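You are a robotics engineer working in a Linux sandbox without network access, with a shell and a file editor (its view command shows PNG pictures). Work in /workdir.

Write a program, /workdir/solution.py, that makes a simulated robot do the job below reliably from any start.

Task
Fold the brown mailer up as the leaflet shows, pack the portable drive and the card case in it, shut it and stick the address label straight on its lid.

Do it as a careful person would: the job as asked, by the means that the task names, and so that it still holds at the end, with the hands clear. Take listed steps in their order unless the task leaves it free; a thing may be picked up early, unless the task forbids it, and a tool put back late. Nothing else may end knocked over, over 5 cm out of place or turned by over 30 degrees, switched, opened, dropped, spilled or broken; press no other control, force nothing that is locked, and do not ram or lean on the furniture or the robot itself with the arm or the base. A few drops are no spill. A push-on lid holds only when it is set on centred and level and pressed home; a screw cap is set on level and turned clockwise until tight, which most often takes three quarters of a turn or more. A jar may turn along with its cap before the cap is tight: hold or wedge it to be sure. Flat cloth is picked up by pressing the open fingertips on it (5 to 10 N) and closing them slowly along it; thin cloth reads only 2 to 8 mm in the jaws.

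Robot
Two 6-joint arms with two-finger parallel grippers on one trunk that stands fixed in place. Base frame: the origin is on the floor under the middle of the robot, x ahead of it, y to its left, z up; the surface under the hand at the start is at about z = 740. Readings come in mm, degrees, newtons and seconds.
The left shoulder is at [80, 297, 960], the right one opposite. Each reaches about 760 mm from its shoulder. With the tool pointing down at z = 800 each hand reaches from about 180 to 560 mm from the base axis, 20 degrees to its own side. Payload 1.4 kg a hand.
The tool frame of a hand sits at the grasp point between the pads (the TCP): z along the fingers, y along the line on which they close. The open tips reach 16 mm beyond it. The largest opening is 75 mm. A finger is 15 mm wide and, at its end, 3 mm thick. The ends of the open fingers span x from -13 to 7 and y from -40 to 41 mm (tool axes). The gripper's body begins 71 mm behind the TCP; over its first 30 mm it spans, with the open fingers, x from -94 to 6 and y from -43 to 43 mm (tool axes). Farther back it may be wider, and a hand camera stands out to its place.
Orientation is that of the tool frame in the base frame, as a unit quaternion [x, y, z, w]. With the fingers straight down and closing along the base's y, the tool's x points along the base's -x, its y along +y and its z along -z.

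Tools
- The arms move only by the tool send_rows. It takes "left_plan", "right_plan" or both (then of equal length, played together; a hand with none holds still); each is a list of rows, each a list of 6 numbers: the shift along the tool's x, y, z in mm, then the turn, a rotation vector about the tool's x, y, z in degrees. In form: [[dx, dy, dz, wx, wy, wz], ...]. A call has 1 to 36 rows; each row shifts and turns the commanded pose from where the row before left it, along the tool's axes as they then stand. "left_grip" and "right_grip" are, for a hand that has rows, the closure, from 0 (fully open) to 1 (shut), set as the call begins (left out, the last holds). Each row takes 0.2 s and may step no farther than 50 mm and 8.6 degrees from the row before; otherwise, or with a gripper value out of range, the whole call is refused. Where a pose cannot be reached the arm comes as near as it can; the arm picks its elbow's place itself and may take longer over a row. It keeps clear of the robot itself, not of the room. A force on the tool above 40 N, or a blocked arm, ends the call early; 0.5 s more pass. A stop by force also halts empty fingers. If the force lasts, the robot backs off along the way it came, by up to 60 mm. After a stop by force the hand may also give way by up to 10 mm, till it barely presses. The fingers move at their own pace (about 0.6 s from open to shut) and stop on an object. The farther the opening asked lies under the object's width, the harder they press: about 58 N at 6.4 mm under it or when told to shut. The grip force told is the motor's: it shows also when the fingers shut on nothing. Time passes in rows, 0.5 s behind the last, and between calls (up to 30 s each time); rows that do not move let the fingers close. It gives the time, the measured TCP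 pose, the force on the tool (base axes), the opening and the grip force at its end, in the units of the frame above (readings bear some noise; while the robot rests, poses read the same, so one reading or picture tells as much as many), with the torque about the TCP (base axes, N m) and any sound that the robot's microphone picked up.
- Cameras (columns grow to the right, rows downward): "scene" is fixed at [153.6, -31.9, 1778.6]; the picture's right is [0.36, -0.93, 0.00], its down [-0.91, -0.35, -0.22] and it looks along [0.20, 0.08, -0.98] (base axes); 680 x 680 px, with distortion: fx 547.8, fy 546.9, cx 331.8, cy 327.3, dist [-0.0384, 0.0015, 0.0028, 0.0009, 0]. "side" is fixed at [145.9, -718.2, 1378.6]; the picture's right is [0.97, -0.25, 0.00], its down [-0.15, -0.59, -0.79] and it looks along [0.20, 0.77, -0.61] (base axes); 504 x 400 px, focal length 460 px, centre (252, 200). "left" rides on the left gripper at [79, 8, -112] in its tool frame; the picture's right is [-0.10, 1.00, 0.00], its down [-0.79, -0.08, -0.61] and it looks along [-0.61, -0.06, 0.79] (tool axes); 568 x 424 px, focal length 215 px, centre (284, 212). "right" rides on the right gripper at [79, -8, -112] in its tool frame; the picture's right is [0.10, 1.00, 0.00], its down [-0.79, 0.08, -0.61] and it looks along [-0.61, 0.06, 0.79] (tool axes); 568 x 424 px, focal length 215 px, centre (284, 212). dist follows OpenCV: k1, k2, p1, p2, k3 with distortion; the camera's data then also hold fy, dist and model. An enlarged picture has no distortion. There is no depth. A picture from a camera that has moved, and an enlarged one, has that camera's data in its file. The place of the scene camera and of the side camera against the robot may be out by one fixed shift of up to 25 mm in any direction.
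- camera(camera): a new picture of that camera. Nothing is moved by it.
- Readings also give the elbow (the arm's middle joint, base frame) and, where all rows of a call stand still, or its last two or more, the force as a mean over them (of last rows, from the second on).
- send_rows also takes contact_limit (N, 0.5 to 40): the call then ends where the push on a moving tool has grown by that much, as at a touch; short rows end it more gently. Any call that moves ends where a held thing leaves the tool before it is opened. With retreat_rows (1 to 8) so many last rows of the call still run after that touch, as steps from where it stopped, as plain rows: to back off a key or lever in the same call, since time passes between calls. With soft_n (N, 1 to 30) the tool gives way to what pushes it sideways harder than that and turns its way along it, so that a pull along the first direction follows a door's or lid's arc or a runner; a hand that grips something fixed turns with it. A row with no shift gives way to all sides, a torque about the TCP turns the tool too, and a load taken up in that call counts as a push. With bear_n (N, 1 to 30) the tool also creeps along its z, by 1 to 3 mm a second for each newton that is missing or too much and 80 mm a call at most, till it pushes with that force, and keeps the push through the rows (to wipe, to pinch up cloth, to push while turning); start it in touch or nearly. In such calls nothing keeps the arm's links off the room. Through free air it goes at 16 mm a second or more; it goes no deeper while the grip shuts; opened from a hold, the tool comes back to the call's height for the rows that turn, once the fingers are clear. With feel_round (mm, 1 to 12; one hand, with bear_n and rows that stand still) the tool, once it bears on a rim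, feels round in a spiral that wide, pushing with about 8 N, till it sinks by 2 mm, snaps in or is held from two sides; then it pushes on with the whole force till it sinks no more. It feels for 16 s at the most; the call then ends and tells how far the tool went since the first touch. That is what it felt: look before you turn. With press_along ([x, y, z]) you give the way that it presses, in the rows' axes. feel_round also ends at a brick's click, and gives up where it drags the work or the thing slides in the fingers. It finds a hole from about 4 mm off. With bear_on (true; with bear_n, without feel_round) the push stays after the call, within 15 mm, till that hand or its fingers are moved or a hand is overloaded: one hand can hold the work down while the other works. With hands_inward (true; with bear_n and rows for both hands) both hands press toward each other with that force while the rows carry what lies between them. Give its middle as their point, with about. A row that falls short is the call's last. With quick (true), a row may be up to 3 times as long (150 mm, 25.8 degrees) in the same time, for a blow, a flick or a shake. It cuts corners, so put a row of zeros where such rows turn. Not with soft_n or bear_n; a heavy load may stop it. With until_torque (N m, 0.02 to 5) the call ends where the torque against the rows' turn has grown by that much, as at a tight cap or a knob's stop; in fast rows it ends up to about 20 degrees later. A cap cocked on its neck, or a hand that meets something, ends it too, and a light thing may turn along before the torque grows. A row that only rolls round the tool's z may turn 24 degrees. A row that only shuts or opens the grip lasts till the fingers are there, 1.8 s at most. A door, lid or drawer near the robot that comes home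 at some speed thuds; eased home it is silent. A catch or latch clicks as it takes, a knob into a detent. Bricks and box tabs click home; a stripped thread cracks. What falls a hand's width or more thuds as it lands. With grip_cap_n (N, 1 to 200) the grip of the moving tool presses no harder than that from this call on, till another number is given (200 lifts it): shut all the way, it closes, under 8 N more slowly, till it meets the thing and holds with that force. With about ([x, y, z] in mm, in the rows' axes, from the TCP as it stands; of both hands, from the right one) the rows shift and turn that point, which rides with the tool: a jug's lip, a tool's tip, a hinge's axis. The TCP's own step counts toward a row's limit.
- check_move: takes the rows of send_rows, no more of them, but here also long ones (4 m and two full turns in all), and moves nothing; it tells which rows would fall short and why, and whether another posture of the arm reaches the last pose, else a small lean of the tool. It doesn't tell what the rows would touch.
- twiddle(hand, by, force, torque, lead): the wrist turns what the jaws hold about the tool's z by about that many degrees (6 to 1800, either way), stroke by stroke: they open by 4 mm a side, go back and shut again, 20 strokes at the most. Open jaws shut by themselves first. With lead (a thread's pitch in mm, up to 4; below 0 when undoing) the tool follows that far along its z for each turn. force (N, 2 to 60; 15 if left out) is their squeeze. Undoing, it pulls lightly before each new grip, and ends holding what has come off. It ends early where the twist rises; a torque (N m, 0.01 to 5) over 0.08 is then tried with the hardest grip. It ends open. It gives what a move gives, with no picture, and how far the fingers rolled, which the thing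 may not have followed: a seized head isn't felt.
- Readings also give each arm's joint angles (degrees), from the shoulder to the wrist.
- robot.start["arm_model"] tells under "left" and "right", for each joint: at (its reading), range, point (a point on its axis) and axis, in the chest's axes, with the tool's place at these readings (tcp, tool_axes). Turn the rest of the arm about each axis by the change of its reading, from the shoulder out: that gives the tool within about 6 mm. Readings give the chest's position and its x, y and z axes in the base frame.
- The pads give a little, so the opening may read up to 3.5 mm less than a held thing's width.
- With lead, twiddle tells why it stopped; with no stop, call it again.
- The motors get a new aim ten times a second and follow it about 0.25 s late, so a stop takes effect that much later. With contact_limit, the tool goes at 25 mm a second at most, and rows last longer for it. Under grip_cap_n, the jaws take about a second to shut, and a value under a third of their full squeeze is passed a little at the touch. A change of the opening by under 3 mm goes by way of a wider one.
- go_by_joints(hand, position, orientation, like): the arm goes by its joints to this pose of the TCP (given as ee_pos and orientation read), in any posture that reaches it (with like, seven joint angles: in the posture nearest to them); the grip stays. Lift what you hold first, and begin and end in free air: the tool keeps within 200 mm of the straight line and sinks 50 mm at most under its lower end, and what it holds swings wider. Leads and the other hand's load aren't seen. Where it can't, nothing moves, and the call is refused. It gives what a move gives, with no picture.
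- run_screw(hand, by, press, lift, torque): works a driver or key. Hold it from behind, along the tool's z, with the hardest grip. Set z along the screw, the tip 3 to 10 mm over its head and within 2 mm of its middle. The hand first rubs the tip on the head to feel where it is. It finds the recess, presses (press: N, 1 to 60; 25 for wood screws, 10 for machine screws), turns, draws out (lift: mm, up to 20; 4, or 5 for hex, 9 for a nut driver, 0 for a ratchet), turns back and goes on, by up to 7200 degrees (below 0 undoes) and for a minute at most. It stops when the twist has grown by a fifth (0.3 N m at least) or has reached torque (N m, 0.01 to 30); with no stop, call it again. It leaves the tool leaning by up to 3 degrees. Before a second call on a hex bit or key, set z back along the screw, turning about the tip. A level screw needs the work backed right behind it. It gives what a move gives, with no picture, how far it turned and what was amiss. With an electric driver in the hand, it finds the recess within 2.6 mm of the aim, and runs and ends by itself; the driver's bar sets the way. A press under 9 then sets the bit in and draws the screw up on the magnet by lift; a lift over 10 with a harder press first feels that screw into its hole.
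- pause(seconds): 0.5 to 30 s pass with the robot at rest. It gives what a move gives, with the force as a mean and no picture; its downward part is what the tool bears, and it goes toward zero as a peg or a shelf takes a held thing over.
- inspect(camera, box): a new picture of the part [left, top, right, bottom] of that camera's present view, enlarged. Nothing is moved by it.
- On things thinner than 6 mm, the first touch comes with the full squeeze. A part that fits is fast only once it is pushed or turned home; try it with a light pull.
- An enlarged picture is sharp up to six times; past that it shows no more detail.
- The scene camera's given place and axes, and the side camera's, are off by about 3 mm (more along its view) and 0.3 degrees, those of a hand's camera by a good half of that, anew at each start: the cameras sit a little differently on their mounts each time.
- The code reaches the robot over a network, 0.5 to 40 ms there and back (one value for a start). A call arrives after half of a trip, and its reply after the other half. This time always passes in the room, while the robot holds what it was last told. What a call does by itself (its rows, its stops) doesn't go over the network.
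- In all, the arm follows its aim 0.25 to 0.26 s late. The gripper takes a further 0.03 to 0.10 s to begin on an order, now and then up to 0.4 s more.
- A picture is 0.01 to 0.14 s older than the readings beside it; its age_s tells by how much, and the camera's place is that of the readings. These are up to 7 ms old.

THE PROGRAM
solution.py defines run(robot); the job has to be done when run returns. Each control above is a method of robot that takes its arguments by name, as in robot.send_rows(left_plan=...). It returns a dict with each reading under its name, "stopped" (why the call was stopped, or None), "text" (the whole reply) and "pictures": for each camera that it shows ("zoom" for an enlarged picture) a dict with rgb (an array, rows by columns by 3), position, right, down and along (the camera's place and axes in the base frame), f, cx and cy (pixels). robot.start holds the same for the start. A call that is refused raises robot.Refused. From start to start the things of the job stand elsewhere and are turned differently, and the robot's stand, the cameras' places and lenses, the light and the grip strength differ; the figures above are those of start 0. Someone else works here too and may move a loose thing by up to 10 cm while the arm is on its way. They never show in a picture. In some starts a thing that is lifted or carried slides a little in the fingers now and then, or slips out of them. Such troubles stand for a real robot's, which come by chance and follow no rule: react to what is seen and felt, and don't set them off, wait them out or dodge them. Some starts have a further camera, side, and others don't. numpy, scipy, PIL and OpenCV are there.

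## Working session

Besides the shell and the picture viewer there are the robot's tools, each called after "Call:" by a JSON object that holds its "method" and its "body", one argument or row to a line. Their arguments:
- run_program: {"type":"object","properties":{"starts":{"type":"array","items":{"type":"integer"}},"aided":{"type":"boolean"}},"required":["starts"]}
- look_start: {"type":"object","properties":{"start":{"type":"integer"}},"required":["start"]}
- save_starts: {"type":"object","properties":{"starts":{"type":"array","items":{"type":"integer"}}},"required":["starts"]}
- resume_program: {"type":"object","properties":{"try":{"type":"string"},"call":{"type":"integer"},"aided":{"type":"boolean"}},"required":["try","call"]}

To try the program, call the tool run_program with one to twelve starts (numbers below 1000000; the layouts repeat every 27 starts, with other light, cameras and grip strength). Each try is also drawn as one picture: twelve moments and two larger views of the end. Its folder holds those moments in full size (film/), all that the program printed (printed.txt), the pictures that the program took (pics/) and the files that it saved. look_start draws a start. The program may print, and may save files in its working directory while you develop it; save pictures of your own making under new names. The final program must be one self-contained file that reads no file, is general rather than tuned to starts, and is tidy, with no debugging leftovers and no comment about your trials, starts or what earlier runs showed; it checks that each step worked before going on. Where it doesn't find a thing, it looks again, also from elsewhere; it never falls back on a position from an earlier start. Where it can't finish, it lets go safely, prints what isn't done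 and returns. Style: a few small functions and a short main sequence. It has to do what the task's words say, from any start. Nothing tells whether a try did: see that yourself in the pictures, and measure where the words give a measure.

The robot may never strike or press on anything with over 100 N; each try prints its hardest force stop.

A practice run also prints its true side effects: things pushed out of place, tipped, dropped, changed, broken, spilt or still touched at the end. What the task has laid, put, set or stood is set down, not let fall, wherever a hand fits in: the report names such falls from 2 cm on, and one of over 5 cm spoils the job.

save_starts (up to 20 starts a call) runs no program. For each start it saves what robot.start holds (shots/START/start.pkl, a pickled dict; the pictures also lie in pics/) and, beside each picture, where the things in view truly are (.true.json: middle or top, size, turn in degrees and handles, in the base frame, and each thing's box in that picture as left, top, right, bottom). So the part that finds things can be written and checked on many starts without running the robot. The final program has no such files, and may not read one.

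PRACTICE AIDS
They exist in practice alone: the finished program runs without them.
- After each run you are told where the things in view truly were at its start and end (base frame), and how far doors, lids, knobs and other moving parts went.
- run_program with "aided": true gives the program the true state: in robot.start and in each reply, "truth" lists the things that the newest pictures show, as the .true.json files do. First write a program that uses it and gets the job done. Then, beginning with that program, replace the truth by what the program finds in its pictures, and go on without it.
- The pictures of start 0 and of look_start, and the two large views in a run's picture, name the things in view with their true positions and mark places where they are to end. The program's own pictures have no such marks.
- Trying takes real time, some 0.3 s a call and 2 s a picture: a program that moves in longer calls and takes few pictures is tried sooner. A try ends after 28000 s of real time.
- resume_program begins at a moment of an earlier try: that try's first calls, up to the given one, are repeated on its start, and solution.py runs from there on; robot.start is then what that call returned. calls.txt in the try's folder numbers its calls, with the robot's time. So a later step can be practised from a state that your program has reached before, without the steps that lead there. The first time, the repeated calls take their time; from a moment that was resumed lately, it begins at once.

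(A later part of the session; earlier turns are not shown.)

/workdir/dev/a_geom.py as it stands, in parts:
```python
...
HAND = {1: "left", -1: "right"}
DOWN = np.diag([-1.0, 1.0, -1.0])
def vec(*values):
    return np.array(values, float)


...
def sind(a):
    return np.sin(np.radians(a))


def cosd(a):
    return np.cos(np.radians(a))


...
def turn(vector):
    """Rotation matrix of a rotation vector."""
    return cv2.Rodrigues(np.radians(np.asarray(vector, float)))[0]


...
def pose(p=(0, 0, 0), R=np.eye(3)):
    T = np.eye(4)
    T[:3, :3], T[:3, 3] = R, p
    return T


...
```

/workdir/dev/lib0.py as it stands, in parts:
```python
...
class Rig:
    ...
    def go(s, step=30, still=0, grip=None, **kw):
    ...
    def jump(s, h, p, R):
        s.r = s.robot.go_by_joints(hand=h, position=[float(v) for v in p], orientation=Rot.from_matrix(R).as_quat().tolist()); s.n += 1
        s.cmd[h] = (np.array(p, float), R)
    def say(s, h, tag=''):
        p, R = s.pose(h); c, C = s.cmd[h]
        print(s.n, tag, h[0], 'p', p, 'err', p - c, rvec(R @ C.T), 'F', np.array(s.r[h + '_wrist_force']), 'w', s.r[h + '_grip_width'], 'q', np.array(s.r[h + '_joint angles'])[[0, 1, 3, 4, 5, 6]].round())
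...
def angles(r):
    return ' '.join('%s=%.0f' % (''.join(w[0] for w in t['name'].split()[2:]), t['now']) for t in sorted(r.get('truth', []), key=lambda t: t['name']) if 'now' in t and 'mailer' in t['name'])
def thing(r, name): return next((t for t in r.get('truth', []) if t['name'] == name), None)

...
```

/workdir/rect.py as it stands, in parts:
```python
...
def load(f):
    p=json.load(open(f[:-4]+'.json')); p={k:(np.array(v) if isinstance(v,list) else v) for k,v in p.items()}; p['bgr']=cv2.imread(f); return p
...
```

View /workdir/m.png

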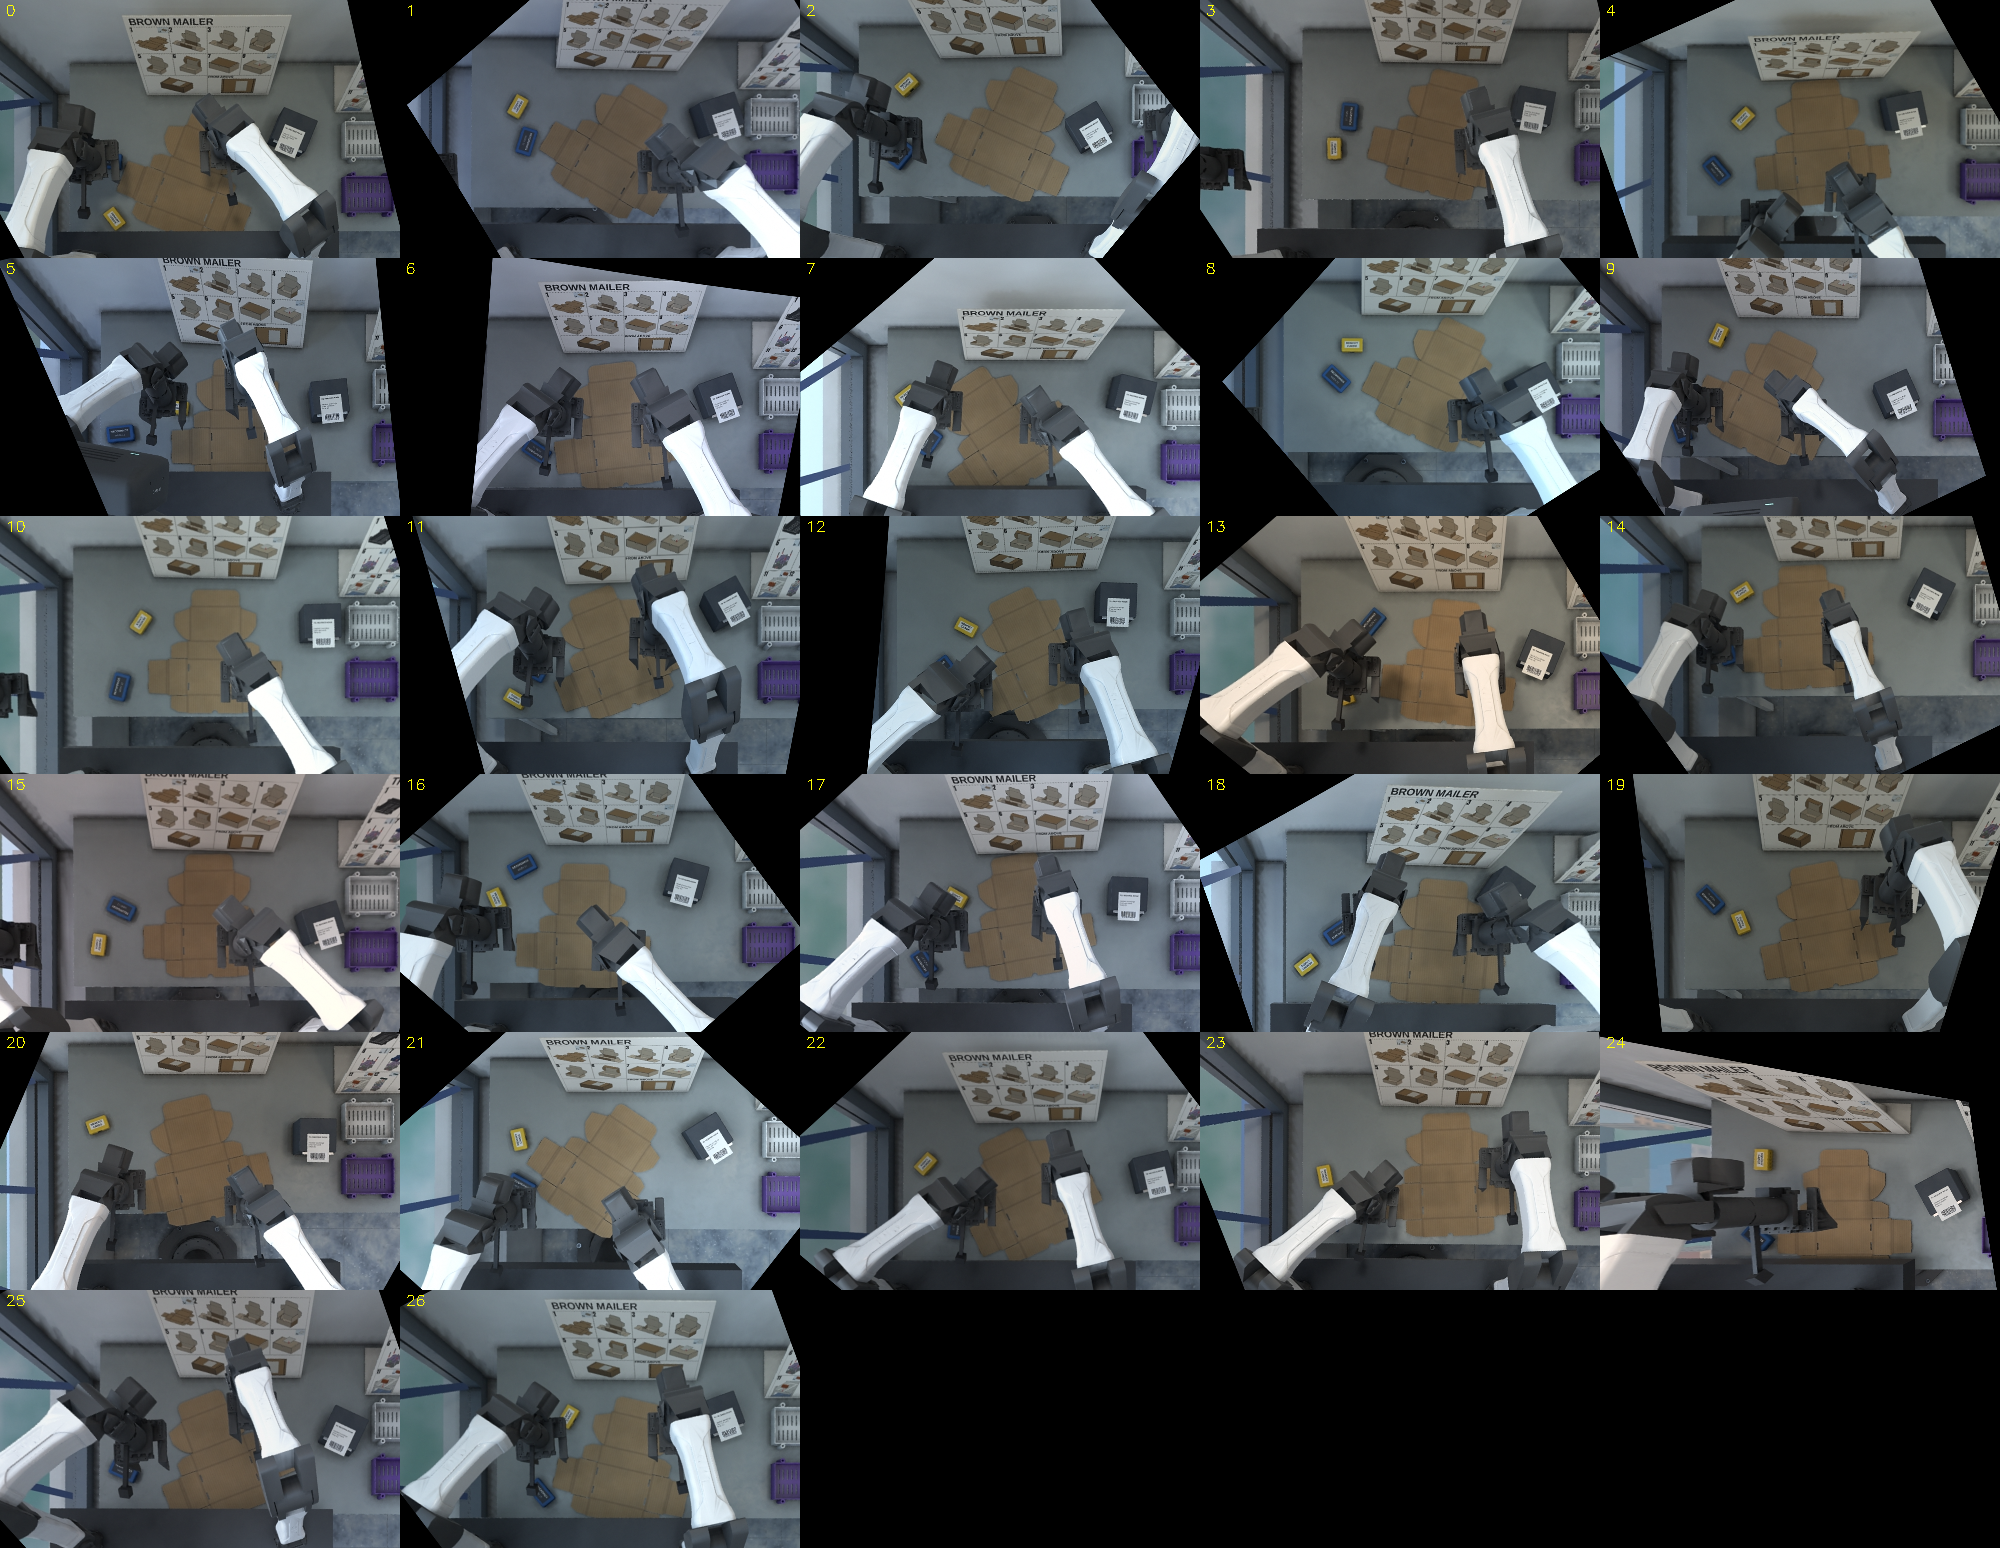

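```bash
cd /workdir && python3 -c "
import pickle,json
d=pickle.load(open('shots/10/start.pkl','rb'))
for h in ('left','right'):
    m=d['arm_model'][h]
    print(h, m if not isinstance(m,dict) else '\n'.join(f'{k}: {v}' if k!='joints' else '\n'.join(map(str,v)) for k,v in m.items()))
print({k:v for k,v in d.items() if k not in ('pictures','arm_model','text')})
print(d['text'])
print({k:v for k,v in d['pictures']['right'].items() if k!='rgb'})
"; cat runs/014_start10/calls.txt | cut -c1-200 | head -20
```

```text
left at: [-32.73, 5.13, 0.0, 91.95, 82.65, 90.43, -32.65]
range: [[-148.0, 173.0], [-88.0, 118.0], [0.0, 0.0], [2.0, 175.0], [-88.0, 88.0], [2.0, 178.0], [-118.0, 118.0]]
point: [[60.0, 300.0, -40.9], [76.8, 310.8, 0.0], [76.8, 310.8, 0.0], [96.7, 323.6, 262.9], [307.5, 459.0, 292.3], [341.0, 480.6, 218.5], [307.7, 459.5, 183.0]]
axis: [[0.0, 0.0, -1.0], [-0.5407, 0.8412, 0.0], [0.0, 0.0, 0.0], [-0.5407, 0.8412, 0.0], [-0.5407, 0.8412, 0.0], [0.8412, 0.5407, 0.0047], [0.0001, -0.0089, 1.0]]
slides: [False, False, False, False, False, False, False]
tcp: [263.7, 460.6, 52.0]
tool_axes: [[-1.0, -0.0015, 0.0001], [-0.0015, 1.0, 0.0089], [-0.0001, 0.0089, -1.0]]
right at: [29.69, 13.3, 0.0, 89.94, 76.71, 89.87, 29.59]
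range: [[-148.0, 173.0], [-88.0, 118.0], [0.0, 0.0], [2.0, 175.0], [-88.0, 88.0], [2.0, 178.0], [-118.0, 118.0]]
point: [[60.0, -300.0, -40.9], [77.4, -290.1, 0.0], [77.4, -290.1, 0.0], [130.1, -260.0, 256.9], [349.2, -135.0, 259.2], [383.6, -115.5, 185.2], [349.3, -135.0, 149.9]]
axis: [[0.0, 0.0, 1.0], [-0.4953, 0.8687, 0.0], [0.0, 0.0, 0.0], [-0.4953, 0.8687, 0.0], [-0.4953, 0.8687, 0.0], [-0.8687, -0.4953, -0.0008], [-0.0004, 0.0024, -1.0]]
slides: [False, False, False, False, False, False, False]
tcp: [305.2, -134.7, 18.9]
tool_axes: [[-1.0, -0.0018, 0.0004], [-0.0018, 1.0, 0.0024], [-0.0004, 0.0024, -1.0]]
{'stopped': None, 'time_s': 0.0, 'left_ee_pos': [263.9, 460.8, 1011.8], 'left_orientation': [-0.001, 1.0, 0.004, 0.0], 'left_wrist_force': [-0.1, -0.7, -1.4], 'left_wrist_torque': [0.0, -0.01, 0.04], 'left_grip_width': 74.8, 'left_finger_force': 0.0, 'left_joint angles': [-32.7, 5.1, 0.0, 91.9, 82.6, 90.4, -32.6], 'left_elbow': [99.5, 324.7, 1222.4], 'right_ee_pos': [305.3, -134.8, 978.9], 'right_orientation': [-0.001, 1.0, 0.001, 0.0], 'right_wrist_force': [0.2, 0.4, 0.0], 'right_wrist_torque': [0.03, 0.01, -0.01], 'right_grip_width': 75.1, 'right_finger_force': 0.0, 'right_joint angles': [29.7, 13.3, 0.0, 89.9, 76.7, 89.9, 29.6], 'right_elbow': [129.0, -259.8, 1216.1], 'chest position': [0.2, -0.2, 960.0], 'chest axes': [[1.0, 0.0, 0.0], [0.0, 1.0, 0.0], [0.0, 0.0, 1.0]]}
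time_s: 0.0
left_ee_pos: [263.9, 460.8, 1011.8]
left_orientation: [-0.001, 1.0, 0.004, 0.0]
left_wrist_force: [-0.1, -0.7, -1.4]
left_wrist_torque: [0.0, -0.01, 0.04]
left_grip_width: 74.8
left_finger_force: 0.0
left_joint angles: [-32.7, 5.1, 0.0, 91.9, 82.6, 90.4, -32.6]
left_elbow: [99.5, 324.7, 1222.4]
right_ee_pos: [305.3, -134.8, 978.9]
right_orientation: [-0.001, 1.0, 0.001, 0.0]
right_wrist_force: [0.2, 0.4, 0.0]
right_wrist_torque: [0.03, 0.01, -0.01]
right_grip_width: 75.1
right_finger_force: 0.0
right_joint angles: [29.7, 13.3, 0.0, 89.9, 76.7, 89.9, 29.6]
right_elbow: [129.0, -259.8, 1216.1]
chest position: [0.2, -0.2, 960.0]
chest axes: [[1.0, 0.0, 0.0], [0.0, 1.0, 0.0], [0.0, 0.0, 1.0]]
{'position': array([ 226.5, -143.3, 1090.4]), 'right': array([-0.0985,  0.9952,  0.0024]), 'down': array([0.7876, 0.0766, 0.6114]), 'along': array([ 0.6082,  0.0621, -0.7914]), 'f': 215.4, 'cx': 284.0, 'cy': 212.0, 'age_s': 0.038}
1 1.5 s go_by_joints
2 2.9 s send_rows
3 4.8 s send_rows
4 7.3 s send_rows
5 8.6 s send_rows
6 10.3 s send_rows
7 11.6 s send_rows
8 11.6 s camera
9 12.5 s send_rows
10 12.5 s camera
11 13.7 s send_rows
12 15.0 s send_rows
13 16.7 s send_rows
14 17.8 s send_rows
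15 17.8 s camera
16 18.7 s send_rows
17 18.7 s camera
18 20.6 s send_rows
19 21.9 s send_rows
20 23.7 s send_rows
```

```bash
cd /workdir && cat > dev/c_arm.py <<'EOF'


# ---------------------------------------------------------------- the arms

WRIST = vec(44.1, 0, 166.3)
LIMITS = np.array([(-140, 140), (-88, 118), (2, 175), (-88, 88), (-88, 88), (-118, 118)], float)


def joints_for(s, T):
    """Joint angles (azimuth, shoulder, elbow, pitch, yaw, roll) that put hand s at the poses T."""
    wrist = T[:, :3, 3] - T[:, :3, :3] @ WRIST - vec(60, 300 * s, 960)
    azimuth = np.degrees(np.arctan2(wrist[:, 1], wrist[:, 0]))
    M = Rotation.from_euler("z", -azimuth[:, None], degrees=True).as_matrix() @ T[:, :3, :3]
    pitch = np.degrees(np.arctan2(M[:, 0, 2], M[:, 2, 2])) % 360
    yaw = -np.degrees(np.arcsin(np.clip(M[:, 1, 2], -1, 1)))
    roll = np.degrees(np.arctan2(M[:, 1, 0], M[:, 1, 1]))
    out, up = np.hypot(wrist[:, 0], wrist[:, 1]) - 20 - 74 * sind(pitch), wrist[:, 2] - 74 * cosd(pitch)
    reach = np.hypot(out, up)
    bend = np.degrees(np.arccos(np.clip((reach ** 2 - 264 ** 2 - 252.25 ** 2) / (2 * 264 * 252.25), -1, 1)))
    shoulder = np.degrees(np.arctan2(out, up) - np.arctan2(252.25 * sind(bend), 264 + 252.25 * cosd(bend)))
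    elbow = bend + 13.76 - np.maximum(reach - 516.25, 0)
    return np.stack([azimuth, shoulder, elbow, pitch - shoulder - bend - 13.76, yaw, roll], 1)


def chain(s, q):
    """The frame of each joint, and last the tool's, for these joint angles."""
    steps = [pose((60, 300 * s, 960), turn(Z * q[0])), pose(20 * X, turn(Y * q[1])),
             pose(264 * Z, turn(Y * (q[2] - 13.76))), pose(252.25 * Z, turn(Y * (q[3] + 13.76))),
             pose(74 * Z, turn(X * q[4])), pose(R=turn(Z * q[5])), pose(WRIST)]
    frames = [np.eye(4)]
    for step in steps:
        frames.append(frames[-1] @ step)
    return frames[1:]
EOF
cat > t.py <<'EOF'
for f in ('a_geom','b_see','c_arm','util'): exec(open(f'/workdir/dev/{f}.py').read())
for n in range(5):
    d=pickle.load(open(f'shots/{n}/start.pkl','rb'))
    for s in (1,-1):
        h=HAND[s]; T=pose(d[h+'_ee_pos'],Rotation.from_quat(d[h+'_orientation']).as_matrix()); q=joints_for(s,T[None])[0]
        print(q,d[h+'_joint angles'],np.abs(chain(s,q)[-1]-T).max(), chain(s,q)[2][:3,3],d[h+'_elbow'])
EOF
python3 t.py
cat > dev/e6.py <<'EOF'
def run(robot):
    g=Rig(robot); log=[]
    rng=np.random.default_rng(1)
    def ok(s,p,R):
        q=joints_for(s,pose(p,R)[None])[0]
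        cam=p+R@[88,0,-128]; 
        return (q>LIMITS[:,0]+8).all() and (q<LIMITS[:,1]-8).all() and q[2]>35 and cam[0]>200 and cam[2]>860 and (p+R@[-95,0,-52])[2]>850
    m=thing(robot.start,'brown mailer'); c=np.array(m['centre'])
    for s in (-1,1):
        h=HAND[s]; g.jump(HAND[-s],(250,-480*s,1000),DOWN)
        n=0
        while n<22:
            p=np.array([rng.uniform(270,480),s*rng.uniform(-30,230),rng.uniform(810,900)])
            R=turn(np.r_[rng.uniform(-35,35,2),0])@turn(Z*-s*rng.uniform(-70,130))@DOWN
            if not ok(s,p,R): continue
            cam=p+R@[79,0,-112]; a=R@[-.75,0,.66]; hit=cam+a*(740-cam[2])/a[2]
            if a[2]>-0.3 or np.linalg.norm(hit-c-[40,0,0])>170: continue
            way=[(g.cmd[h][0]*[1,1,0]+[0,0,900],None)] if n else []
            g.go(**{h:way+[(p*[1,1,0]+[0,0,900],R),(p,R)]},step=45,grip=0 if n%2 else 1)
            r=robot.camera(camera=h); g.r=r; g.say(h); n+=1
            log.append((s,r,g.cmd[h]))
        g.go(**{h:[(g.cmd[h][0]*[1,1,0]+[0,0,950],None)]})
    pickle.dump(log,open('log.pkl','wb'))
EOF
python3 - <<'EOF'
import re
lib=open('/workdir/dev/lib0.py').read()
open('/workdir/solution.py','w').write(open('/workdir/dev/a_geom.py').read()+open('/workdir/dev/c_arm.py').read()+lib+open('/workdir/dev/e6.py').read())
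EOF
```

```text
[ -8.8   3.7 106.3  70.1  -0.2  -8.6] [8.7, 3.7, 0.0, 106.3, 70.1, 90.1, 8.6] 5.684341886080802e-14 [  96.6  294.3 1223.4] [97.7, 296.7, 1224.5]
[36.  24.6 80.  75.2  0.1 35.7] [36.0, 24.6, 0.0, 80.1, 75.1, 90.1, 35.8] 3.3306690738754696e-16 [ 165.2 -223.6 1200. ] [165.1, -224.1, 1199.3]
[36.   4.5 96.9 78.3 -0.3 35.9] [-36.0, 4.4, 0.0, 97.0, 78.3, 90.4, -35.8] 2.2737367544323206e-13 [  92.8  323.8 1223.2] [92.5, 325.0, 1224.5]
[42.1 13.6 80.9 85.3 -0.3 42. ] [42.1, 13.7, 0.0, 80.8, 85.3, 89.8, 42.0] 5.684341886080802e-14 [ 121.  -244.9 1216.6] [124.1, -246.0, 1219.1]
[-15.8  13.1  95.5  71.5   0.1 -15.6] [15.8, 13.0, 0.0, 95.6, 71.5, 89.9, 15.6] 1.1368683772161603e-13 [ 136.8  278.3 1217.1] [139.2, 278.3, 1217.7]
[-28.5  25.1  80.1  74.6   0.4 -28.2] [-28.5, 25.0, 0.0, 80.2, 74.6, 90.5, -28.3] 1.1368683772161603e-13 [ 175.9 -362.9 1199.1] [176.8, -363.7, 1197.2]
[ 27.1   5.9 104.1  69.7  -0.5  26.9] [-27.1, 5.9, 0.0, 104.1, 69.8, 90.5, -27.0] 1.1368683772161603e-13 [ 102.1  321.6 1222.6] [102.8, 321.7, 1221.7]
[13.   9.2 90.7 80.  -0.2 12.9] [13.1, 9.2, 0.0, 90.6, 80.0, 89.9, 13.0] 1.1368683772161603e-13 [ 120.7 -286.  1220.6] [122.8, -284.7, 1220.9]
[-40.8  10.2  89.8  79.8   0.3 -40.7] [40.8, 10.3, 0.0, 89.8, 79.8, 89.7, 40.7] 1.1368683772161603e-13 [ 110.7  256.3 1219.8] [109.1, 256.7, 1220.5]
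[32.3 18.3 88.8 72.7 -0.3 32.2] [32.4, 18.2, 0.0, 88.8, 72.7, 89.8, 32.3] 1.1368683772161603e-13 [ 146.9 -245.  1210.7] [149.7, -244.0, 1211.8]
```

Call:
{"method": "run_program", "body": {
  "starts": [10,15,4],
  "aided": true
}}

```text
start 10: the program crashed; ended at 5 s after 3 calls; force stops 0; side effects: none; picture: runs/016_start10/film.png
truly, at the start (base frame, mm): brown mailer middle [397.0, -44.0, 741.0], turned -90.0 degrees; portable drive middle [362.0, 283.0, 749.0], turned -15.0 degrees; brown mailer inside top [401.0, -44.0, 743.0], turned -90.0 degrees; card case middle [584.0, 210.0, 748.0], turned 147.0 degrees; address label middle [527.0, -394.0, 815.0], turned -88.0 degrees; brown mailer right front ear middle [304.0, -166.0, 741.0], turned to -0.0 degrees (shut 90.0, open 0.0); brown mailer front wall middle [304.0, -44.0, 741.0], turned to 0.0 degrees (shut 90.0, open 0.0); brown mailer right outer wall middle [396.0, -174.0, 741.0], turned to 0.0 degrees (shut 90.0, open 0.0); brown mailer right wall top middle [396.0, -209.0, 741.0], turned to 0.0 degrees (shut 90.0, open 0.0); brown mailer right inner wall middle [395.0, -243.0, 741.0], turned to 0.0 degrees (shut 90.0, open 0.0); brown mailer right back ear middle [488.0, -167.0, 741.0], turned to 0.0 degrees (shut 90.0, open 0.0); brown mailer back wall middle [490.0, -45.0, 741.0], turned to -0.0 degrees (shut 90.0, open 0.0); brown mailer left front ear middle [306.0, 79.0, 741.0], turned to -0.0 degrees (shut 90.0, open 0.0); brown mailer left outer wall middle [397.0, 86.0, 741.0], turned to 0.0 degrees (shut 90.0, open 0.0); brown mailer left wall top middle [397.0, 121.0, 741.0], turned to 0.0 degrees (shut 90.0, open 0.0); brown mailer right lid wing middle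 [581.0, -156.0, 741.0], turned to 0.0 degrees (shut 90.0, open 0.0)
truly, at the end (base frame, mm): brown mailer middle [397.0, -44.0, 741.0], turned -90.0 degrees; portable drive middle [362.0, 283.0, 749.0], turned -15.0 degrees; brown mailer inside top [401.0, -44.0, 743.0], turned -90.0 degrees; card case middle [584.0, 210.0, 748.0], turned 147.0 degrees; address label middle [527.0, -394.0, 815.0], turned -88.0 degrees; brown mailer right back ear middle [488.0, -167.0, 741.0], turned to 0.0 degrees (shut 90.0, open 0.0); brown mailer right outer wall middle [396.0, -174.0, 741.0], turned to 0.0 degrees (shut 90.0, open 0.0); brown mailer right wall top middle [396.0, -209.0, 741.0], turned to 0.0 degrees (shut 90.0, open 0.0); brown mailer back wall middle [490.0, -45.0, 741.0], turned to -0.0 degrees (shut 90.0, open 0.0); brown mailer right lid wing middle [581.0, -156.0, 741.0], turned to 0.0 degrees (shut 90.0, open 0.0); brown mailer right inner wall middle [395.0, -243.0, 741.0], turned to 0.0 degrees (shut 90.0, open 0.0); brown mailer lid middle [581.0, -45.0, 741.0], turned to -0.0 degrees (shut 90.0, open 0.0); brown mailer right front ear middle [304.0, -166.0, 741.0], turned to -0.0 degrees (shut 90.0, open 0.0); brown mailer front wall middle [304.0, -44.0, 741.0], turned to 0.0 degrees (shut 90.0, open 0.0); brown mailer tuck flap middle [669.0, -46.0, 741.0], turned to -0.0 degrees (shut 90.0, open 0.0); brown mailer left back ear middle [489.0, 78.0, 741.0], turned to 0.0 degrees (shut 90.0, open 0.0)
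truly, parts that move: brown mailer right front ear turns from 90 (shut) to 0 (open) degrees: -0 at the start, -0 to -0 on the way, -0 at the end; brown mailer front wall turns from 90 (shut) to 0 (open) degrees: 0 at the start, 0 to 0 on the way, 0 at the end; brown mailer right outer wall turns from 90 (shut) to 0 (open) degrees: 0 at the start, 0 to 0 on the way, 0 at the end; brown mailer right wall top turns from 90 (shut) to 0 (open) degrees: 0 at the start, 0 to 0 on the way, 0 at the end; brown mailer right inner wall turns from 90 (shut) to 0 (open) degrees: 0 at the start, 0 to 0 on the way, 0 at the end; brown mailer right back ear turns from 90 (shut) to 0 (open) degrees: 0 at the start, 0 to 0 on the way, 0 at the end; brown mailer back wall turns from 90 (shut) to 0 (open) degrees: -0 at the start, -0 to -0 on the way, -0 at the end; brown mailer left front ear turns from 90 (shut) to 0 (open) degrees: -0 at the start, -0 to -0 on the way, -0 at the end
Traceback (most recent call last):
  File "solution.py", line 287, in run
    r=robot.camera(camera=h); g.r=r; g.say(h); n+=1
                                     ~~~~~^^^
  File "solution.py", line 250, in say
    p, R = s.pose(h); c, C = s.cmd[h]
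           ~~~~~~^^^
  File "solution.py", line 219, in pose
    def pose(s, h): return np.array(s.r[h + '_ee_pos']), Rot.from_quat(s.r[h + '_orientation']).as_matrix()
                                    ~~~^^^^^^^^^^^^^^^
KeyError: 'right_ee_pos'

start 15: the program crashed; ended at 5 s after 3 calls; force stops 0; side effects: none; picture: runs/016_start15/film.png
truly, at the start (base frame, mm): brown mailer middle [368.0, -25.0, 741.0], turned -89.0 degrees; portable drive middle [479.0, 281.0, 749.0], turned 64.0 degrees; brown mailer inside top [372.0, -25.0, 743.0], turned -89.0 degrees; card case middle [354.0, 359.0, 748.0], turned 172.0 degrees; address label middle [379.0, -401.0, 815.0], turned -73.0 degrees; brown mailer front wall middle [275.0, -26.0, 741.0], turned to 0.0 degrees (shut 90.0, open 0.0); brown mailer right front ear middle [278.0, -148.0, 741.0], turned to -0.0 degrees (shut 90.0, open 0.0); brown mailer right outer wall middle [369.0, -155.0, 741.0], turned to 0.0 degrees (shut 90.0, open 0.0); brown mailer right wall top middle [370.0, -190.0, 741.0], turned to 0.0 degrees (shut 90.0, open 0.0); brown mailer right inner wall middle [370.0, -224.0, 741.0], turned to 0.0 degrees (shut 90.0, open 0.0); brown mailer left front ear middle [274.0, 96.0, 741.0], turned to -0.0 degrees (shut 90.0, open 0.0); brown mailer back wall middle [461.0, -23.0, 741.0], turned to -0.0 degrees (shut 90.0, open 0.0); brown mailer right back ear middle [461.0, -146.0, 741.0], turned to 0.0 degrees (shut 90.0, open 0.0); brown mailer left outer wall middle [366.0, 105.0, 741.0], turned to 0.0 degrees (shut 90.0, open 0.0); brown mailer left wall top middle [366.0, 140.0, 741.0], turned to 0.0 degrees (shut 90.0, open 0.0); brown mailer left back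 ear middle [458.0, 99.0, 741.0], turned to 0.0 degrees (shut 90.0, open 0.0)
truly, at the end (base frame, mm): brown mailer middle [368.0, -25.0, 741.0], turned -89.0 degrees; portable drive middle [479.0, 281.0, 749.0], turned 64.0 degrees; brown mailer inside top [372.0, -25.0, 743.0], turned -89.0 degrees; card case middle [354.0, 359.0, 748.0], turned 172.0 degrees; address label middle [379.0, -401.0, 815.0], turned -73.0 degrees; brown mailer right back ear middle [461.0, -146.0, 741.0], turned to 0.0 degrees (shut 90.0, open 0.0); brown mailer right lid wing middle [555.0, -133.0, 741.0], turned to 0.0 degrees (shut 90.0, open 0.0); brown mailer right outer wall middle [369.0, -155.0, 741.0], turned to 0.0 degrees (shut 90.0, open 0.0); brown mailer right wall top middle [370.0, -190.0, 741.0], turned to 0.0 degrees (shut 90.0, open 0.0); brown mailer right inner wall middle [370.0, -224.0, 741.0], turned to 0.0 degrees (shut 90.0, open 0.0); brown mailer back wall middle [461.0, -23.0, 741.0], turned to -0.0 degrees (shut 90.0, open 0.0); brown mailer lid middle [552.0, -22.0, 741.0], turned to -0.0 degrees (shut 90.0, open 0.0); brown mailer right front ear middle [278.0, -148.0, 741.0], turned to -0.0 degrees (shut 90.0, open 0.0); brown mailer tuck flap middle [640.0, -21.0, 741.0], turned to -0.0 degrees (shut 90.0, open 0.0); label feeder middle [415.0, -390.0, 777.0], turned -73.0 degrees; brown mailer front wall middle [275.0, -26.0, 741.0], turned to 0.0 degrees (shut 90.0, open 0.0)
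truly, parts that move: brown mailer front wall turns from 90 (shut) to 0 (open) degrees: 0 at the start, 0 to 0 on the way, 0 at the end; brown mailer right front ear turns from 90 (shut) to 0 (open) degrees: -0 at the start, -0 to -0 on the way, -0 at the end; brown mailer right outer wall turns from 90 (shut) to 0 (open) degrees: 0 at the start, 0 to 0 on the way, 0 at the end; brown mailer right wall top turns from 90 (shut) to 0 (open) degrees: 0 at the start, 0 to 0 on the way, 0 at the end; brown mailer right inner wall turns from 90 (shut) to 0 (open) degrees: 0 at the start, 0 to 0 on the way, 0 at the end; brown mailer left front ear turns from 90 (shut) to 0 (open) degrees: -0 at the start, -0 to -0 on the way, -0 at the end; brown mailer back wall turns from 90 (shut) to 0 (open) degrees: -0 at the start, -0 to -0 on the way, -0 at the end; brown mailer right back ear turns from 90 (shut) to 0 (open) degrees: 0 at the start, 0 to 0 on the way, 0 at the end
Traceback (most recent call last):
  File "solution.py", line 287, in run
    r=robot.camera(camera=h); g.r=r; g.say(h); n+=1
                                     ~~~~~^^^
  File "solution.py", line 250, in say
    p, R = s.pose(h); c, C = s.cmd[h]
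           ~~~~~~^^^
  File "solution.py", line 219, in pose
    def pose(s, h): return np.array(s.r[h + '_ee_pos']), Rot.from_quat(s.r[h + '_orientation']).as_matrix()
                                    ~~~^^^^^^^^^^^^^^^
KeyError: 'right_ee_pos'

start 4: the program crashed; ended at 6 s after 3 calls; force stops 0; side effects: none; picture: runs/016_start4/film.png
truly, at the start (base frame, mm): brown mailer middle [378.0, -70.0, 741.0], turned -84.0 degrees; portable drive middle [368.0, 294.0, 749.0], turned -139.0 degrees; brown mailer inside top [382.0, -70.0, 743.0], turned -84.0 degrees; card case middle [547.0, 204.0, 748.0], turned -45.0 degrees; address label middle [530.0, -338.0, 815.0], turned -78.0 degrees; brown mailer front wall middle [286.0, -79.0, 741.0], turned to 0.0 degrees (shut 90.0, open 0.0); brown mailer right front ear middle [299.0, -201.0, 741.0], turned to -0.0 degrees (shut 90.0, open 0.0); brown mailer right outer wall middle [391.0, -199.0, 741.0], turned to 0.0 degrees (shut 90.0, open 0.0); brown mailer left front ear middle [275.0, 43.0, 741.0], turned to -0.0 degrees (shut 90.0, open 0.0); brown mailer right wall top middle [394.0, -234.0, 741.0], turned to 0.0 degrees (shut 90.0, open 0.0); brown mailer back wall middle [471.0, -61.0, 741.0], turned to -0.0 degrees (shut 90.0, open 0.0); brown mailer left wall top middle [362.0, 94.0, 741.0], turned to 0.0 degrees (shut 90.0, open 0.0); brown mailer left inner wall middle [358.0, 128.0, 741.0], turned to 0.0 degrees (shut 90.0, open 0.0); brown mailer left outer wall middle [365.0, 59.0, 741.0], turned to 0.0 degrees (shut 90.0, open 0.0); brown mailer right inner wall middle [398.0, -268.0, 741.0], turned to 0.0 degrees (shut 90.0, open 0.0); brown mailer right back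 ear middle [481.0, -183.0, 741.0], turned to 0.0 degrees (shut 90.0, open 0.0)
truly, at the end (base frame, mm): brown mailer middle [378.0, -70.0, 741.0], turned -84.0 degrees; portable drive middle [368.0, 294.0, 749.0], turned -139.0 degrees; brown mailer inside top [382.0, -70.0, 743.0], turned -84.0 degrees; card case middle [547.0, 204.0, 748.0], turned -45.0 degrees; address label middle [530.0, -338.0, 815.0], turned -78.0 degrees; brown mailer right back ear middle [481.0, -183.0, 741.0], turned to 0.0 degrees (shut 90.0, open 0.0); brown mailer right outer wall middle [391.0, -199.0, 741.0], turned to 0.0 degrees (shut 90.0, open 0.0); brown mailer back wall middle [471.0, -61.0, 741.0], turned to -0.0 degrees (shut 90.0, open 0.0); brown mailer right wall top middle [394.0, -234.0, 741.0], turned to 0.0 degrees (shut 90.0, open 0.0); brown mailer right lid wing middle [573.0, -162.0, 741.0], turned to 0.0 degrees (shut 90.0, open 0.0); brown mailer right inner wall middle [398.0, -268.0, 741.0], turned to 0.0 degrees (shut 90.0, open 0.0); brown mailer lid middle [562.0, -52.0, 741.0], turned to -0.0 degrees (shut 90.0, open 0.0); brown mailer right front ear middle [299.0, -201.0, 741.0], turned to -0.0 degrees (shut 90.0, open 0.0); label feeder middle [567.0, -331.0, 777.0], turned -78.0 degrees; brown mailer front wall middle [286.0, -79.0, 741.0], turned to 0.0 degrees (shut 90.0, open 0.0); brown mailer tuck flap middle [649.0, -43.0, 741.0], turned to -0.0 degrees (shut 90.0, open 0.0)
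truly, parts that move: brown mailer front wall turns from 90 (shut) to 0 (open) degrees: 0 at the start, 0 to 0 on the way, 0 at the end; brown mailer right front ear turns from 90 (shut) to 0 (open) degrees: -0 at the start, -0 to -0 on the way, -0 at the end; brown mailer right outer wall turns from 90 (shut) to 0 (open) degrees: 0 at the start, 0 to 0 on the way, 0 at the end; brown mailer left front ear turns from 90 (shut) to 0 (open) degrees: -0 at the start, -0 to -0 on the way, -0 at the end; brown mailer right wall top turns from 90 (shut) to 0 (open) degrees: 0 at the start, 0 to 0 on the way, 0 at the end; brown mailer back wall turns from 90 (shut) to 0 (open) degrees: -0 at the start, -0 to -0 on the way, -0 at the end; brown mailer left wall top turns from 90 (shut) to 0 (open) degrees: 0 at the start, 0 to 0 on the way, 0 at the end; brown mailer left inner wall turns from 90 (shut) to 0 (open) degrees: 0 at the start, 0 to 0 on the way, 0 at the end
Traceback (most recent call last):
  File "solution.py", line 287, in run
    r=robot.camera(camera=h); g.r=r; g.say(h); n+=1
                                     ~~~~~^^^
  File "solution.py", line 250, in say
    p, R = s.pose(h); c, C = s.cmd[h]
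           ~~~~~~^^^
  File "solution.py", line 219, in pose
    def pose(s, h): return np.array(s.r[h + '_ee_pos']), Rot.from_quat(s.r[h + '_orientation']).as_matrix()
                                    ~~~^^^^^^^^^^^^^^^
KeyError: 'right_ee_pos'
```

```bash
cd /workdir && sed -i 's/r=robot.camera(camera=h); g.r=r; g.say(h); n+=1/r={**g.r,**robot.camera(camera=h)}; n+=1/' dev/e6.py && cat dev/a_geom.py dev/c_arm.py dev/lib0.py dev/e6.py > solution.py
```

```text
(no output)
```

Call:
{"method": "run_program", "body": {
  "starts": [10,15],
  "aided": true
}}

```text
start 10: the program ran to its end; ended at 95 s after 92 calls; force stops 0; side effects: none; picture: runs/017_start10/film.png
truly, at the start (base frame, mm): brown mailer middle [397.0, -44.0, 741.0], turned -90.0 degrees; portable drive middle [362.0, 283.0, 749.0], turned -15.0 degrees; brown mailer inside top [401.0, -44.0, 743.0], turned -90.0 degrees; card case middle [584.0, 210.0, 748.0], turned 147.0 degrees; address label middle [527.0, -394.0, 815.0], turned -88.0 degrees; brown mailer right front ear middle [304.0, -166.0, 741.0], turned to -0.0 degrees (shut 90.0, open 0.0); brown mailer front wall middle [304.0, -44.0, 741.0], turned to 0.0 degrees (shut 90.0, open 0.0); brown mailer right outer wall middle [396.0, -174.0, 741.0], turned to 0.0 degrees (shut 90.0, open 0.0); brown mailer right wall top middle [396.0, -209.0, 741.0], turned to 0.0 degrees (shut 90.0, open 0.0); brown mailer right inner wall middle [395.0, -243.0, 741.0], turned to 0.0 degrees (shut 90.0, open 0.0); brown mailer right back ear middle [488.0, -167.0, 741.0], turned to 0.0 degrees (shut 90.0, open 0.0); brown mailer back wall middle [490.0, -45.0, 741.0], turned to -0.0 degrees (shut 90.0, open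 0.0); brown mailer left front ear middle [306.0, 79.0, 741.0], turned to -0.0 degrees (shut 90.0, open 0.0); brown mailer left outer wall middle [397.0, 86.0, 741.0], turned to 0.0 degrees (shut 90.0, open 0.0); brown mailer left wall top middle [397.0, 121.0, 741.0], turned to 0.0 degrees (shut 90.0, open 0.0); brown mailer right lid wing middle [581.0, -156.0, 741.0], turned to 0.0 degrees (shut 90.0, open 0.0)
truly, at the end (base frame, mm): brown mailer middle [397.0, -44.0, 741.0], turned -90.0 degrees; portable drive middle [362.0, 283.0, 749.0], turned -15.0 degrees; brown mailer inside top [401.0, -44.0, 743.0], turned -90.0 degrees; card case middle [584.0, 210.0, 748.0], turned 147.0 degrees; address label middle [527.0, -394.0, 815.0], turned -88.0 degrees; brown mailer left inner wall middle [398.0, 155.0, 741.0], turned to 0.0 degrees (shut 90.0, open 0.0); brown mailer left wall top middle [397.0, 121.0, 741.0], turned to 0.0 degrees (shut 90.0, open 0.0); brown mailer left outer wall middle [397.0, 86.0, 741.0], turned to 0.0 degrees (shut 90.0, open 0.0); brown mailer left front ear middle [306.0, 79.0, 741.0], turned to -0.0 degrees (shut 90.0, open 0.0); brown mailer left back ear middle [489.0, 78.0, 741.0], turned to 0.0 degrees (shut 90.0, open 0.0); purple receipt tray middle [385.0, -580.0, 757.0], turned 0.0 degrees; brown mailer left lid wing middle [583.0, 65.0, 741.0], turned to 0.0 degrees (shut 90.0, open 0.0); brown mailer front wall middle [304.0, -44.0, 741.0], turned to 0.0 degrees (shut 90.0, open 0.0); brown mailer back wall middle [490.0, -45.0, 741.0], turned to -0.0 degrees (shut 90.0, open 0.0); yellow tab middle [335.0, -736.0, 751.0], turned -90.0 degrees; brown mailer right inner wall middle [395.0, -243.0, 741.0], turned to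 0.0 degrees (shut 90.0, open 0.0)
truly, parts that move: brown mailer right front ear turns from 90 (shut) to 0 (open) degrees: -0 at the start, -0 to -0 on the way, -0 at the end; brown mailer front wall turns from 90 (shut) to 0 (open) degrees: 0 at the start, 0 to 0 on the way, 0 at the end; brown mailer right outer wall turns from 90 (shut) to 0 (open) degrees: 0 at the start, 0 to 0 on the way, 0 at the end; brown mailer right wall top turns from 90 (shut) to 0 (open) degrees: 0 at the start, 0 to 0 on the way, 0 at the end; brown mailer right inner wall turns from 90 (shut) to 0 (open) degrees: 0 at the start, 0 to 0 on the way, 0 at the end; brown mailer right back ear turns from 90 (shut) to 0 (open) degrees: 0 at the start, 0 to 0 on the way, 0 at the end; brown mailer back wall turns from 90 (shut) to 0 (open) degrees: -0 at the start, -0 to -0 on the way, -0 at the end; brown mailer left front ear turns from 90 (shut) to 0 (open) degrees: -0 at the start, -0 to -0 on the way, -0 at the end
d as far as the arm can: row 1 (row 1: joint 4 at its end (1 is at the shoulder); short by 42.0 mm and 0.0 degrees)
  TXT 9 right hand out of reach, approached as far as the arm can: row 1 (row 1: joint 4 at its end (1 is at the shoulder); short by 38.0 mm and 0.0 degrees)
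  TXT 10 right hand out of reach, approached as far as the arm can: row 1 (row 1: joint 4 at its end (1 is at the shoulder); short by 34.0 mm and 0.0 degrees)
  TXT 11 right hand out of reach, approached as far as the arm can: row 1 (row 1: joint 4 at its end (1 is at the shoulder); short by 20.0 mm and 0.0 degrees)
  TXT 12 right hand out of reach, approached as far as the arm can: row 1 (row 1: joint 4 at its end (1 is at the shoulder); short by 14.0 mm and 0.0 degrees)
  TXT 13 right hand out of reach, approached as far as the arm can: row 1 (row 1: joint 4 at its end (1 is at the shoulder); short by 21.0 mm and 0.0 degrees)
  TXT 14 right hand out of reach, approached as far as the arm can: row 1 (row 1: joint 4 at its end (1 is at the shoulder); short by 39.0 mm and 0.0 degrees)
  TXT 15 right hand out of reach, approached as far as the arm can: row 1 (row 1: joint 4 at its end (1 is at the shoulder); short by 14.0 mm and 0.0 degrees)
  TXT 16 right hand out of reach, approached as far as the arm can: row 1 (row 1: joint 4 at its end (1 is at the shoulder); short by 21.0 mm and 0.0 degrees)
  TXT 17 right hand out of reach, approached as far as the arm can: row 1 (row 1: joint 4 at its end (1 is at the shoulder); short by 29.0 mm and 0.0 degrees)
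  TXT 18 right hand out of reach, approached as far as the arm can: row 1 (row 1: joint 4 at its end (1 is at the shoulder); short by 20.0 mm and 0.0 degrees)
  TXT 20 right hand out of reach, approached as far as the arm can: row 3 (row 3: joint 4 at its end (1 is at the shoulder); short by 11.0 mm and 7.0 degrees)
  TXT 21 right hand out of reach, approached as far as the arm can: row 1 (row 1: joint 4 at its end (1 is at the shoulder); short by 11.0 mm and 0.0 degrees)
  TXT 22 right hand out of reach, approached as far as the arm can: row 1 (row 1: joint 4 at its end (1 is at the shoulder); short by 31.0 mm and 0.0 degrees)
  TXT 23 right hand out of reach, approached as far as the arm can: row 1 (row 1: joint 4 at its end (1 is at the shoulder); short by 23.0 mm and 0.0 degrees)
  TXT 24 right hand out of reach, approached as far as the arm can: row 1 (row 1: joint 4 at its end (1 is at the shoulder); short by 21.0 mm and 0.0 degrees)

start 15: the program ran to its end; ended at 93 s after 92 calls; force stops 0; side effects: none; picture: runs/017_start15/film.png
truly, at the start (base frame, mm): brown mailer middle [368.0, -25.0, 741.0], turned -89.0 degrees; portable drive middle [479.0, 281.0, 749.0], turned 64.0 degrees; brown mailer inside top [372.0, -25.0, 743.0], turned -89.0 degrees; card case middle [354.0, 359.0, 748.0], turned 172.0 degrees; address label middle [379.0, -401.0, 815.0], turned -73.0 degrees; brown mailer front wall middle [275.0, -26.0, 741.0], turned to 0.0 degrees (shut 90.0, open 0.0); brown mailer right front ear middle [278.0, -148.0, 741.0], turned to -0.0 degrees (shut 90.0, open 0.0); brown mailer right outer wall middle [369.0, -155.0, 741.0], turned to 0.0 degrees (shut 90.0, open 0.0); brown mailer right wall top middle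 [370.0, -190.0, 741.0], turned to 0.0 degrees (shut 90.0, open 0.0); brown mailer right inner wall middle [370.0, -224.0, 741.0], turned to 0.0 degrees (shut 90.0, open 0.0); brown mailer left front ear middle [274.0, 96.0, 741.0], turned to -0.0 degrees (shut 90.0, open 0.0); brown mailer back wall middle [461.0, -23.0, 741.0], turned to -0.0 degrees (shut 90.0, open 0.0); brown mailer right back ear middle [461.0, -146.0, 741.0], turned to 0.0 degrees (shut 90.0, open 0.0); brown mailer left outer wall middle [366.0, 105.0, 741.0], turned to 0.0 degrees (shut 90.0, open 0.0); brown mailer left wall top middle [366.0, 140.0, 741.0], turned to 0.0 degrees (shut 90.0, open 0.0); brown mailer left back ear middle [458.0, 99.0, 741.0], turned to 0.0 degrees (shut 90.0, open 0.0)
truly, at the end (base frame, mm): brown mailer middle [368.0, -25.0, 741.0], turned -89.0 degrees; portable drive middle [479.0, 281.0, 749.0], turned 64.0 degrees; brown mailer inside top [372.0, -25.0, 743.0], turned -89.0 degrees; card case middle [354.0, 359.0, 748.0], turned 172.0 degrees; address label middle [379.0, -401.0, 815.0], turned -73.0 degrees; brown mailer left wall top middle [366.0, 140.0, 741.0], turned to 0.0 degrees (shut 90.0, open 0.0); brown mailer left inner wall middle [365.0, 174.0, 741.0], turned to 0.0 degrees (shut 90.0, open 0.0); brown mailer left outer wall middle [366.0, 105.0, 741.0], turned to 0.0 degrees (shut 90.0, open 0.0); brown mailer left back ear middle [458.0, 99.0, 741.0], turned to 0.0 degrees (shut 90.0, open 0.0); brown mailer left front ear middle [274.0, 96.0, 741.0], turned to -0.0 degrees (shut 90.0, open 0.0); brown mailer left lid wing middle [552.0, 88.0, 741.0], turned to 0.0 degrees (shut 90.0, open 0.0); purple receipt tray middle [335.0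, -580.0, 757.0], turned 0.0 degrees; brown mailer back wall middle [461.0, -23.0, 741.0], turned to -0.0 degrees (shut 90.0, open 0.0); label feeder middle [415.0, -390.0, 777.0], turned -73.0 degrees; brown mailer front wall middle [275.0, -26.0, 741.0], turned to 0.0 degrees (shut 90.0, open 0.0); brown mailer lid middle [552.0, -22.0, 741.0], turned to -0.0 degrees (shut 90.0, open 0.0)
truly, parts that move: brown mailer front wall turns from 90 (shut) to 0 (open) degrees: 0 at the start, 0 to 0 on the way, 0 at the end; brown mailer right front ear turns from 90 (shut) to 0 (open) degrees: -0 at the start, -0 to -0 on the way, -0 at the end; brown mailer right outer wall turns from 90 (shut) to 0 (open) degrees: 0 at the start, 0 to 0 on the way, 0 at the end; brown mailer right wall top turns from 90 (shut) to 0 (open) degrees: 0 at the start, 0 to 0 on the way, 0 at the end; brown mailer right inner wall turns from 90 (shut) to 0 (open) degrees: 0 at the start, 0 to 0 on the way, 0 at the end; brown mailer left front ear turns from 90 (shut) to 0 (open) degrees: -0 at the start, -0 to -0 on the way, -0 at the end; brown mailer back wall turns from 90 (shut) to 0 (open) degrees: -0 at the start, -0 to -0 on the way, -0 at the end; brown mailer right back ear turns from 90 (shut) to 0 (open) degrees: 0 at the start, 0 to 0 on the way, 0 at the end
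d as far as the arm can: row 1 (row 1: joint 4 at its end (1 is at the shoulder); short by 40.0 mm and 0.0 degrees)
  TXT 10 right hand out of reach, approached as far as the arm can: row 1 (row 1: joint 4 at its end (1 is at the shoulder); short by 35.0 mm and 0.0 degrees)
  TXT 11 right hand out of reach, approached as far as the arm can: row 1 (row 1: joint 4 at its end (1 is at the shoulder); short by 19.0 mm and 0.0 degrees)
  TXT 12 right hand out of reach, approached as far as the arm can: row 1 (row 1: joint 4 at its end (1 is at the shoulder); short by 14.0 mm and 0.0 degrees)
  TXT 13 right hand out of reach, approached as far as the arm can: row 1 (row 1: joint 4 at its end (1 is at the shoulder); short by 20.0 mm and 0.0 degrees)
  TXT 14 right hand out of reach, approached as far as the arm can: row 1 (row 1: joint 4 at its end (1 is at the shoulder); short by 37.0 mm and 0.0 degrees)
  TXT 15 right hand out of reach, approached as far as the arm can: row 1 (row 1: joint 4 at its end (1 is at the shoulder); short by 15.0 mm and 0.0 degrees)
  TXT 16 right hand out of reach, approached as far as the arm can: row 1 (row 1: joint 4 at its end (1 is at the shoulder); short by 21.0 mm and 0.0 degrees)
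  TXT 17 right hand out of reach, approached as far as the arm can: row 1 (row 1: joint 4 at its end (1 is at the shoulder); short by 22.0 mm and 0.0 degrees)
  TXT 18 right hand out of reach, approached as far as the arm can: row 1 (row 1: joint 4 at its end (1 is at the shoulder); short by 39.0 mm and 0.0 degrees)
  TXT 19 right hand out of reach, approached as far as the arm can: row 5 (row 5: joint 4 at its end (1 is at the shoulder); short by 7.0 mm and 4.0 degrees)
  TXT 20 right hand out of reach, approached as far as the arm can: row 1 (row 1: joint 4 at its end (1 is at the shoulder); short by 36.0 mm and 0.0 degrees)
  TXT 21 right hand out of reach, approached as far as the arm can: row 1 (row 1: joint 4 at its end (1 is at the shoulder); short by 25.0 mm and 0.0 degrees)
  TXT 22 right hand out of reach, approached as far as the arm can: row 1 (row 1: joint 4 at its end (1 is at the shoulder); short by 11.0 mm and 0.0 degrees)
  TXT 23 right hand out of reach, approached as far as the arm can: row 1 (row 1: joint 4 at its end (1 is at the shoulder); short by 30.0 mm and 0.0 degrees)
  TXT 24 right hand out of reach, approached as far as the arm can: row 1 (row 1: joint 4 at its end (1 is at the shoulder); short by 25.0 mm and 0.0 degrees)
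```

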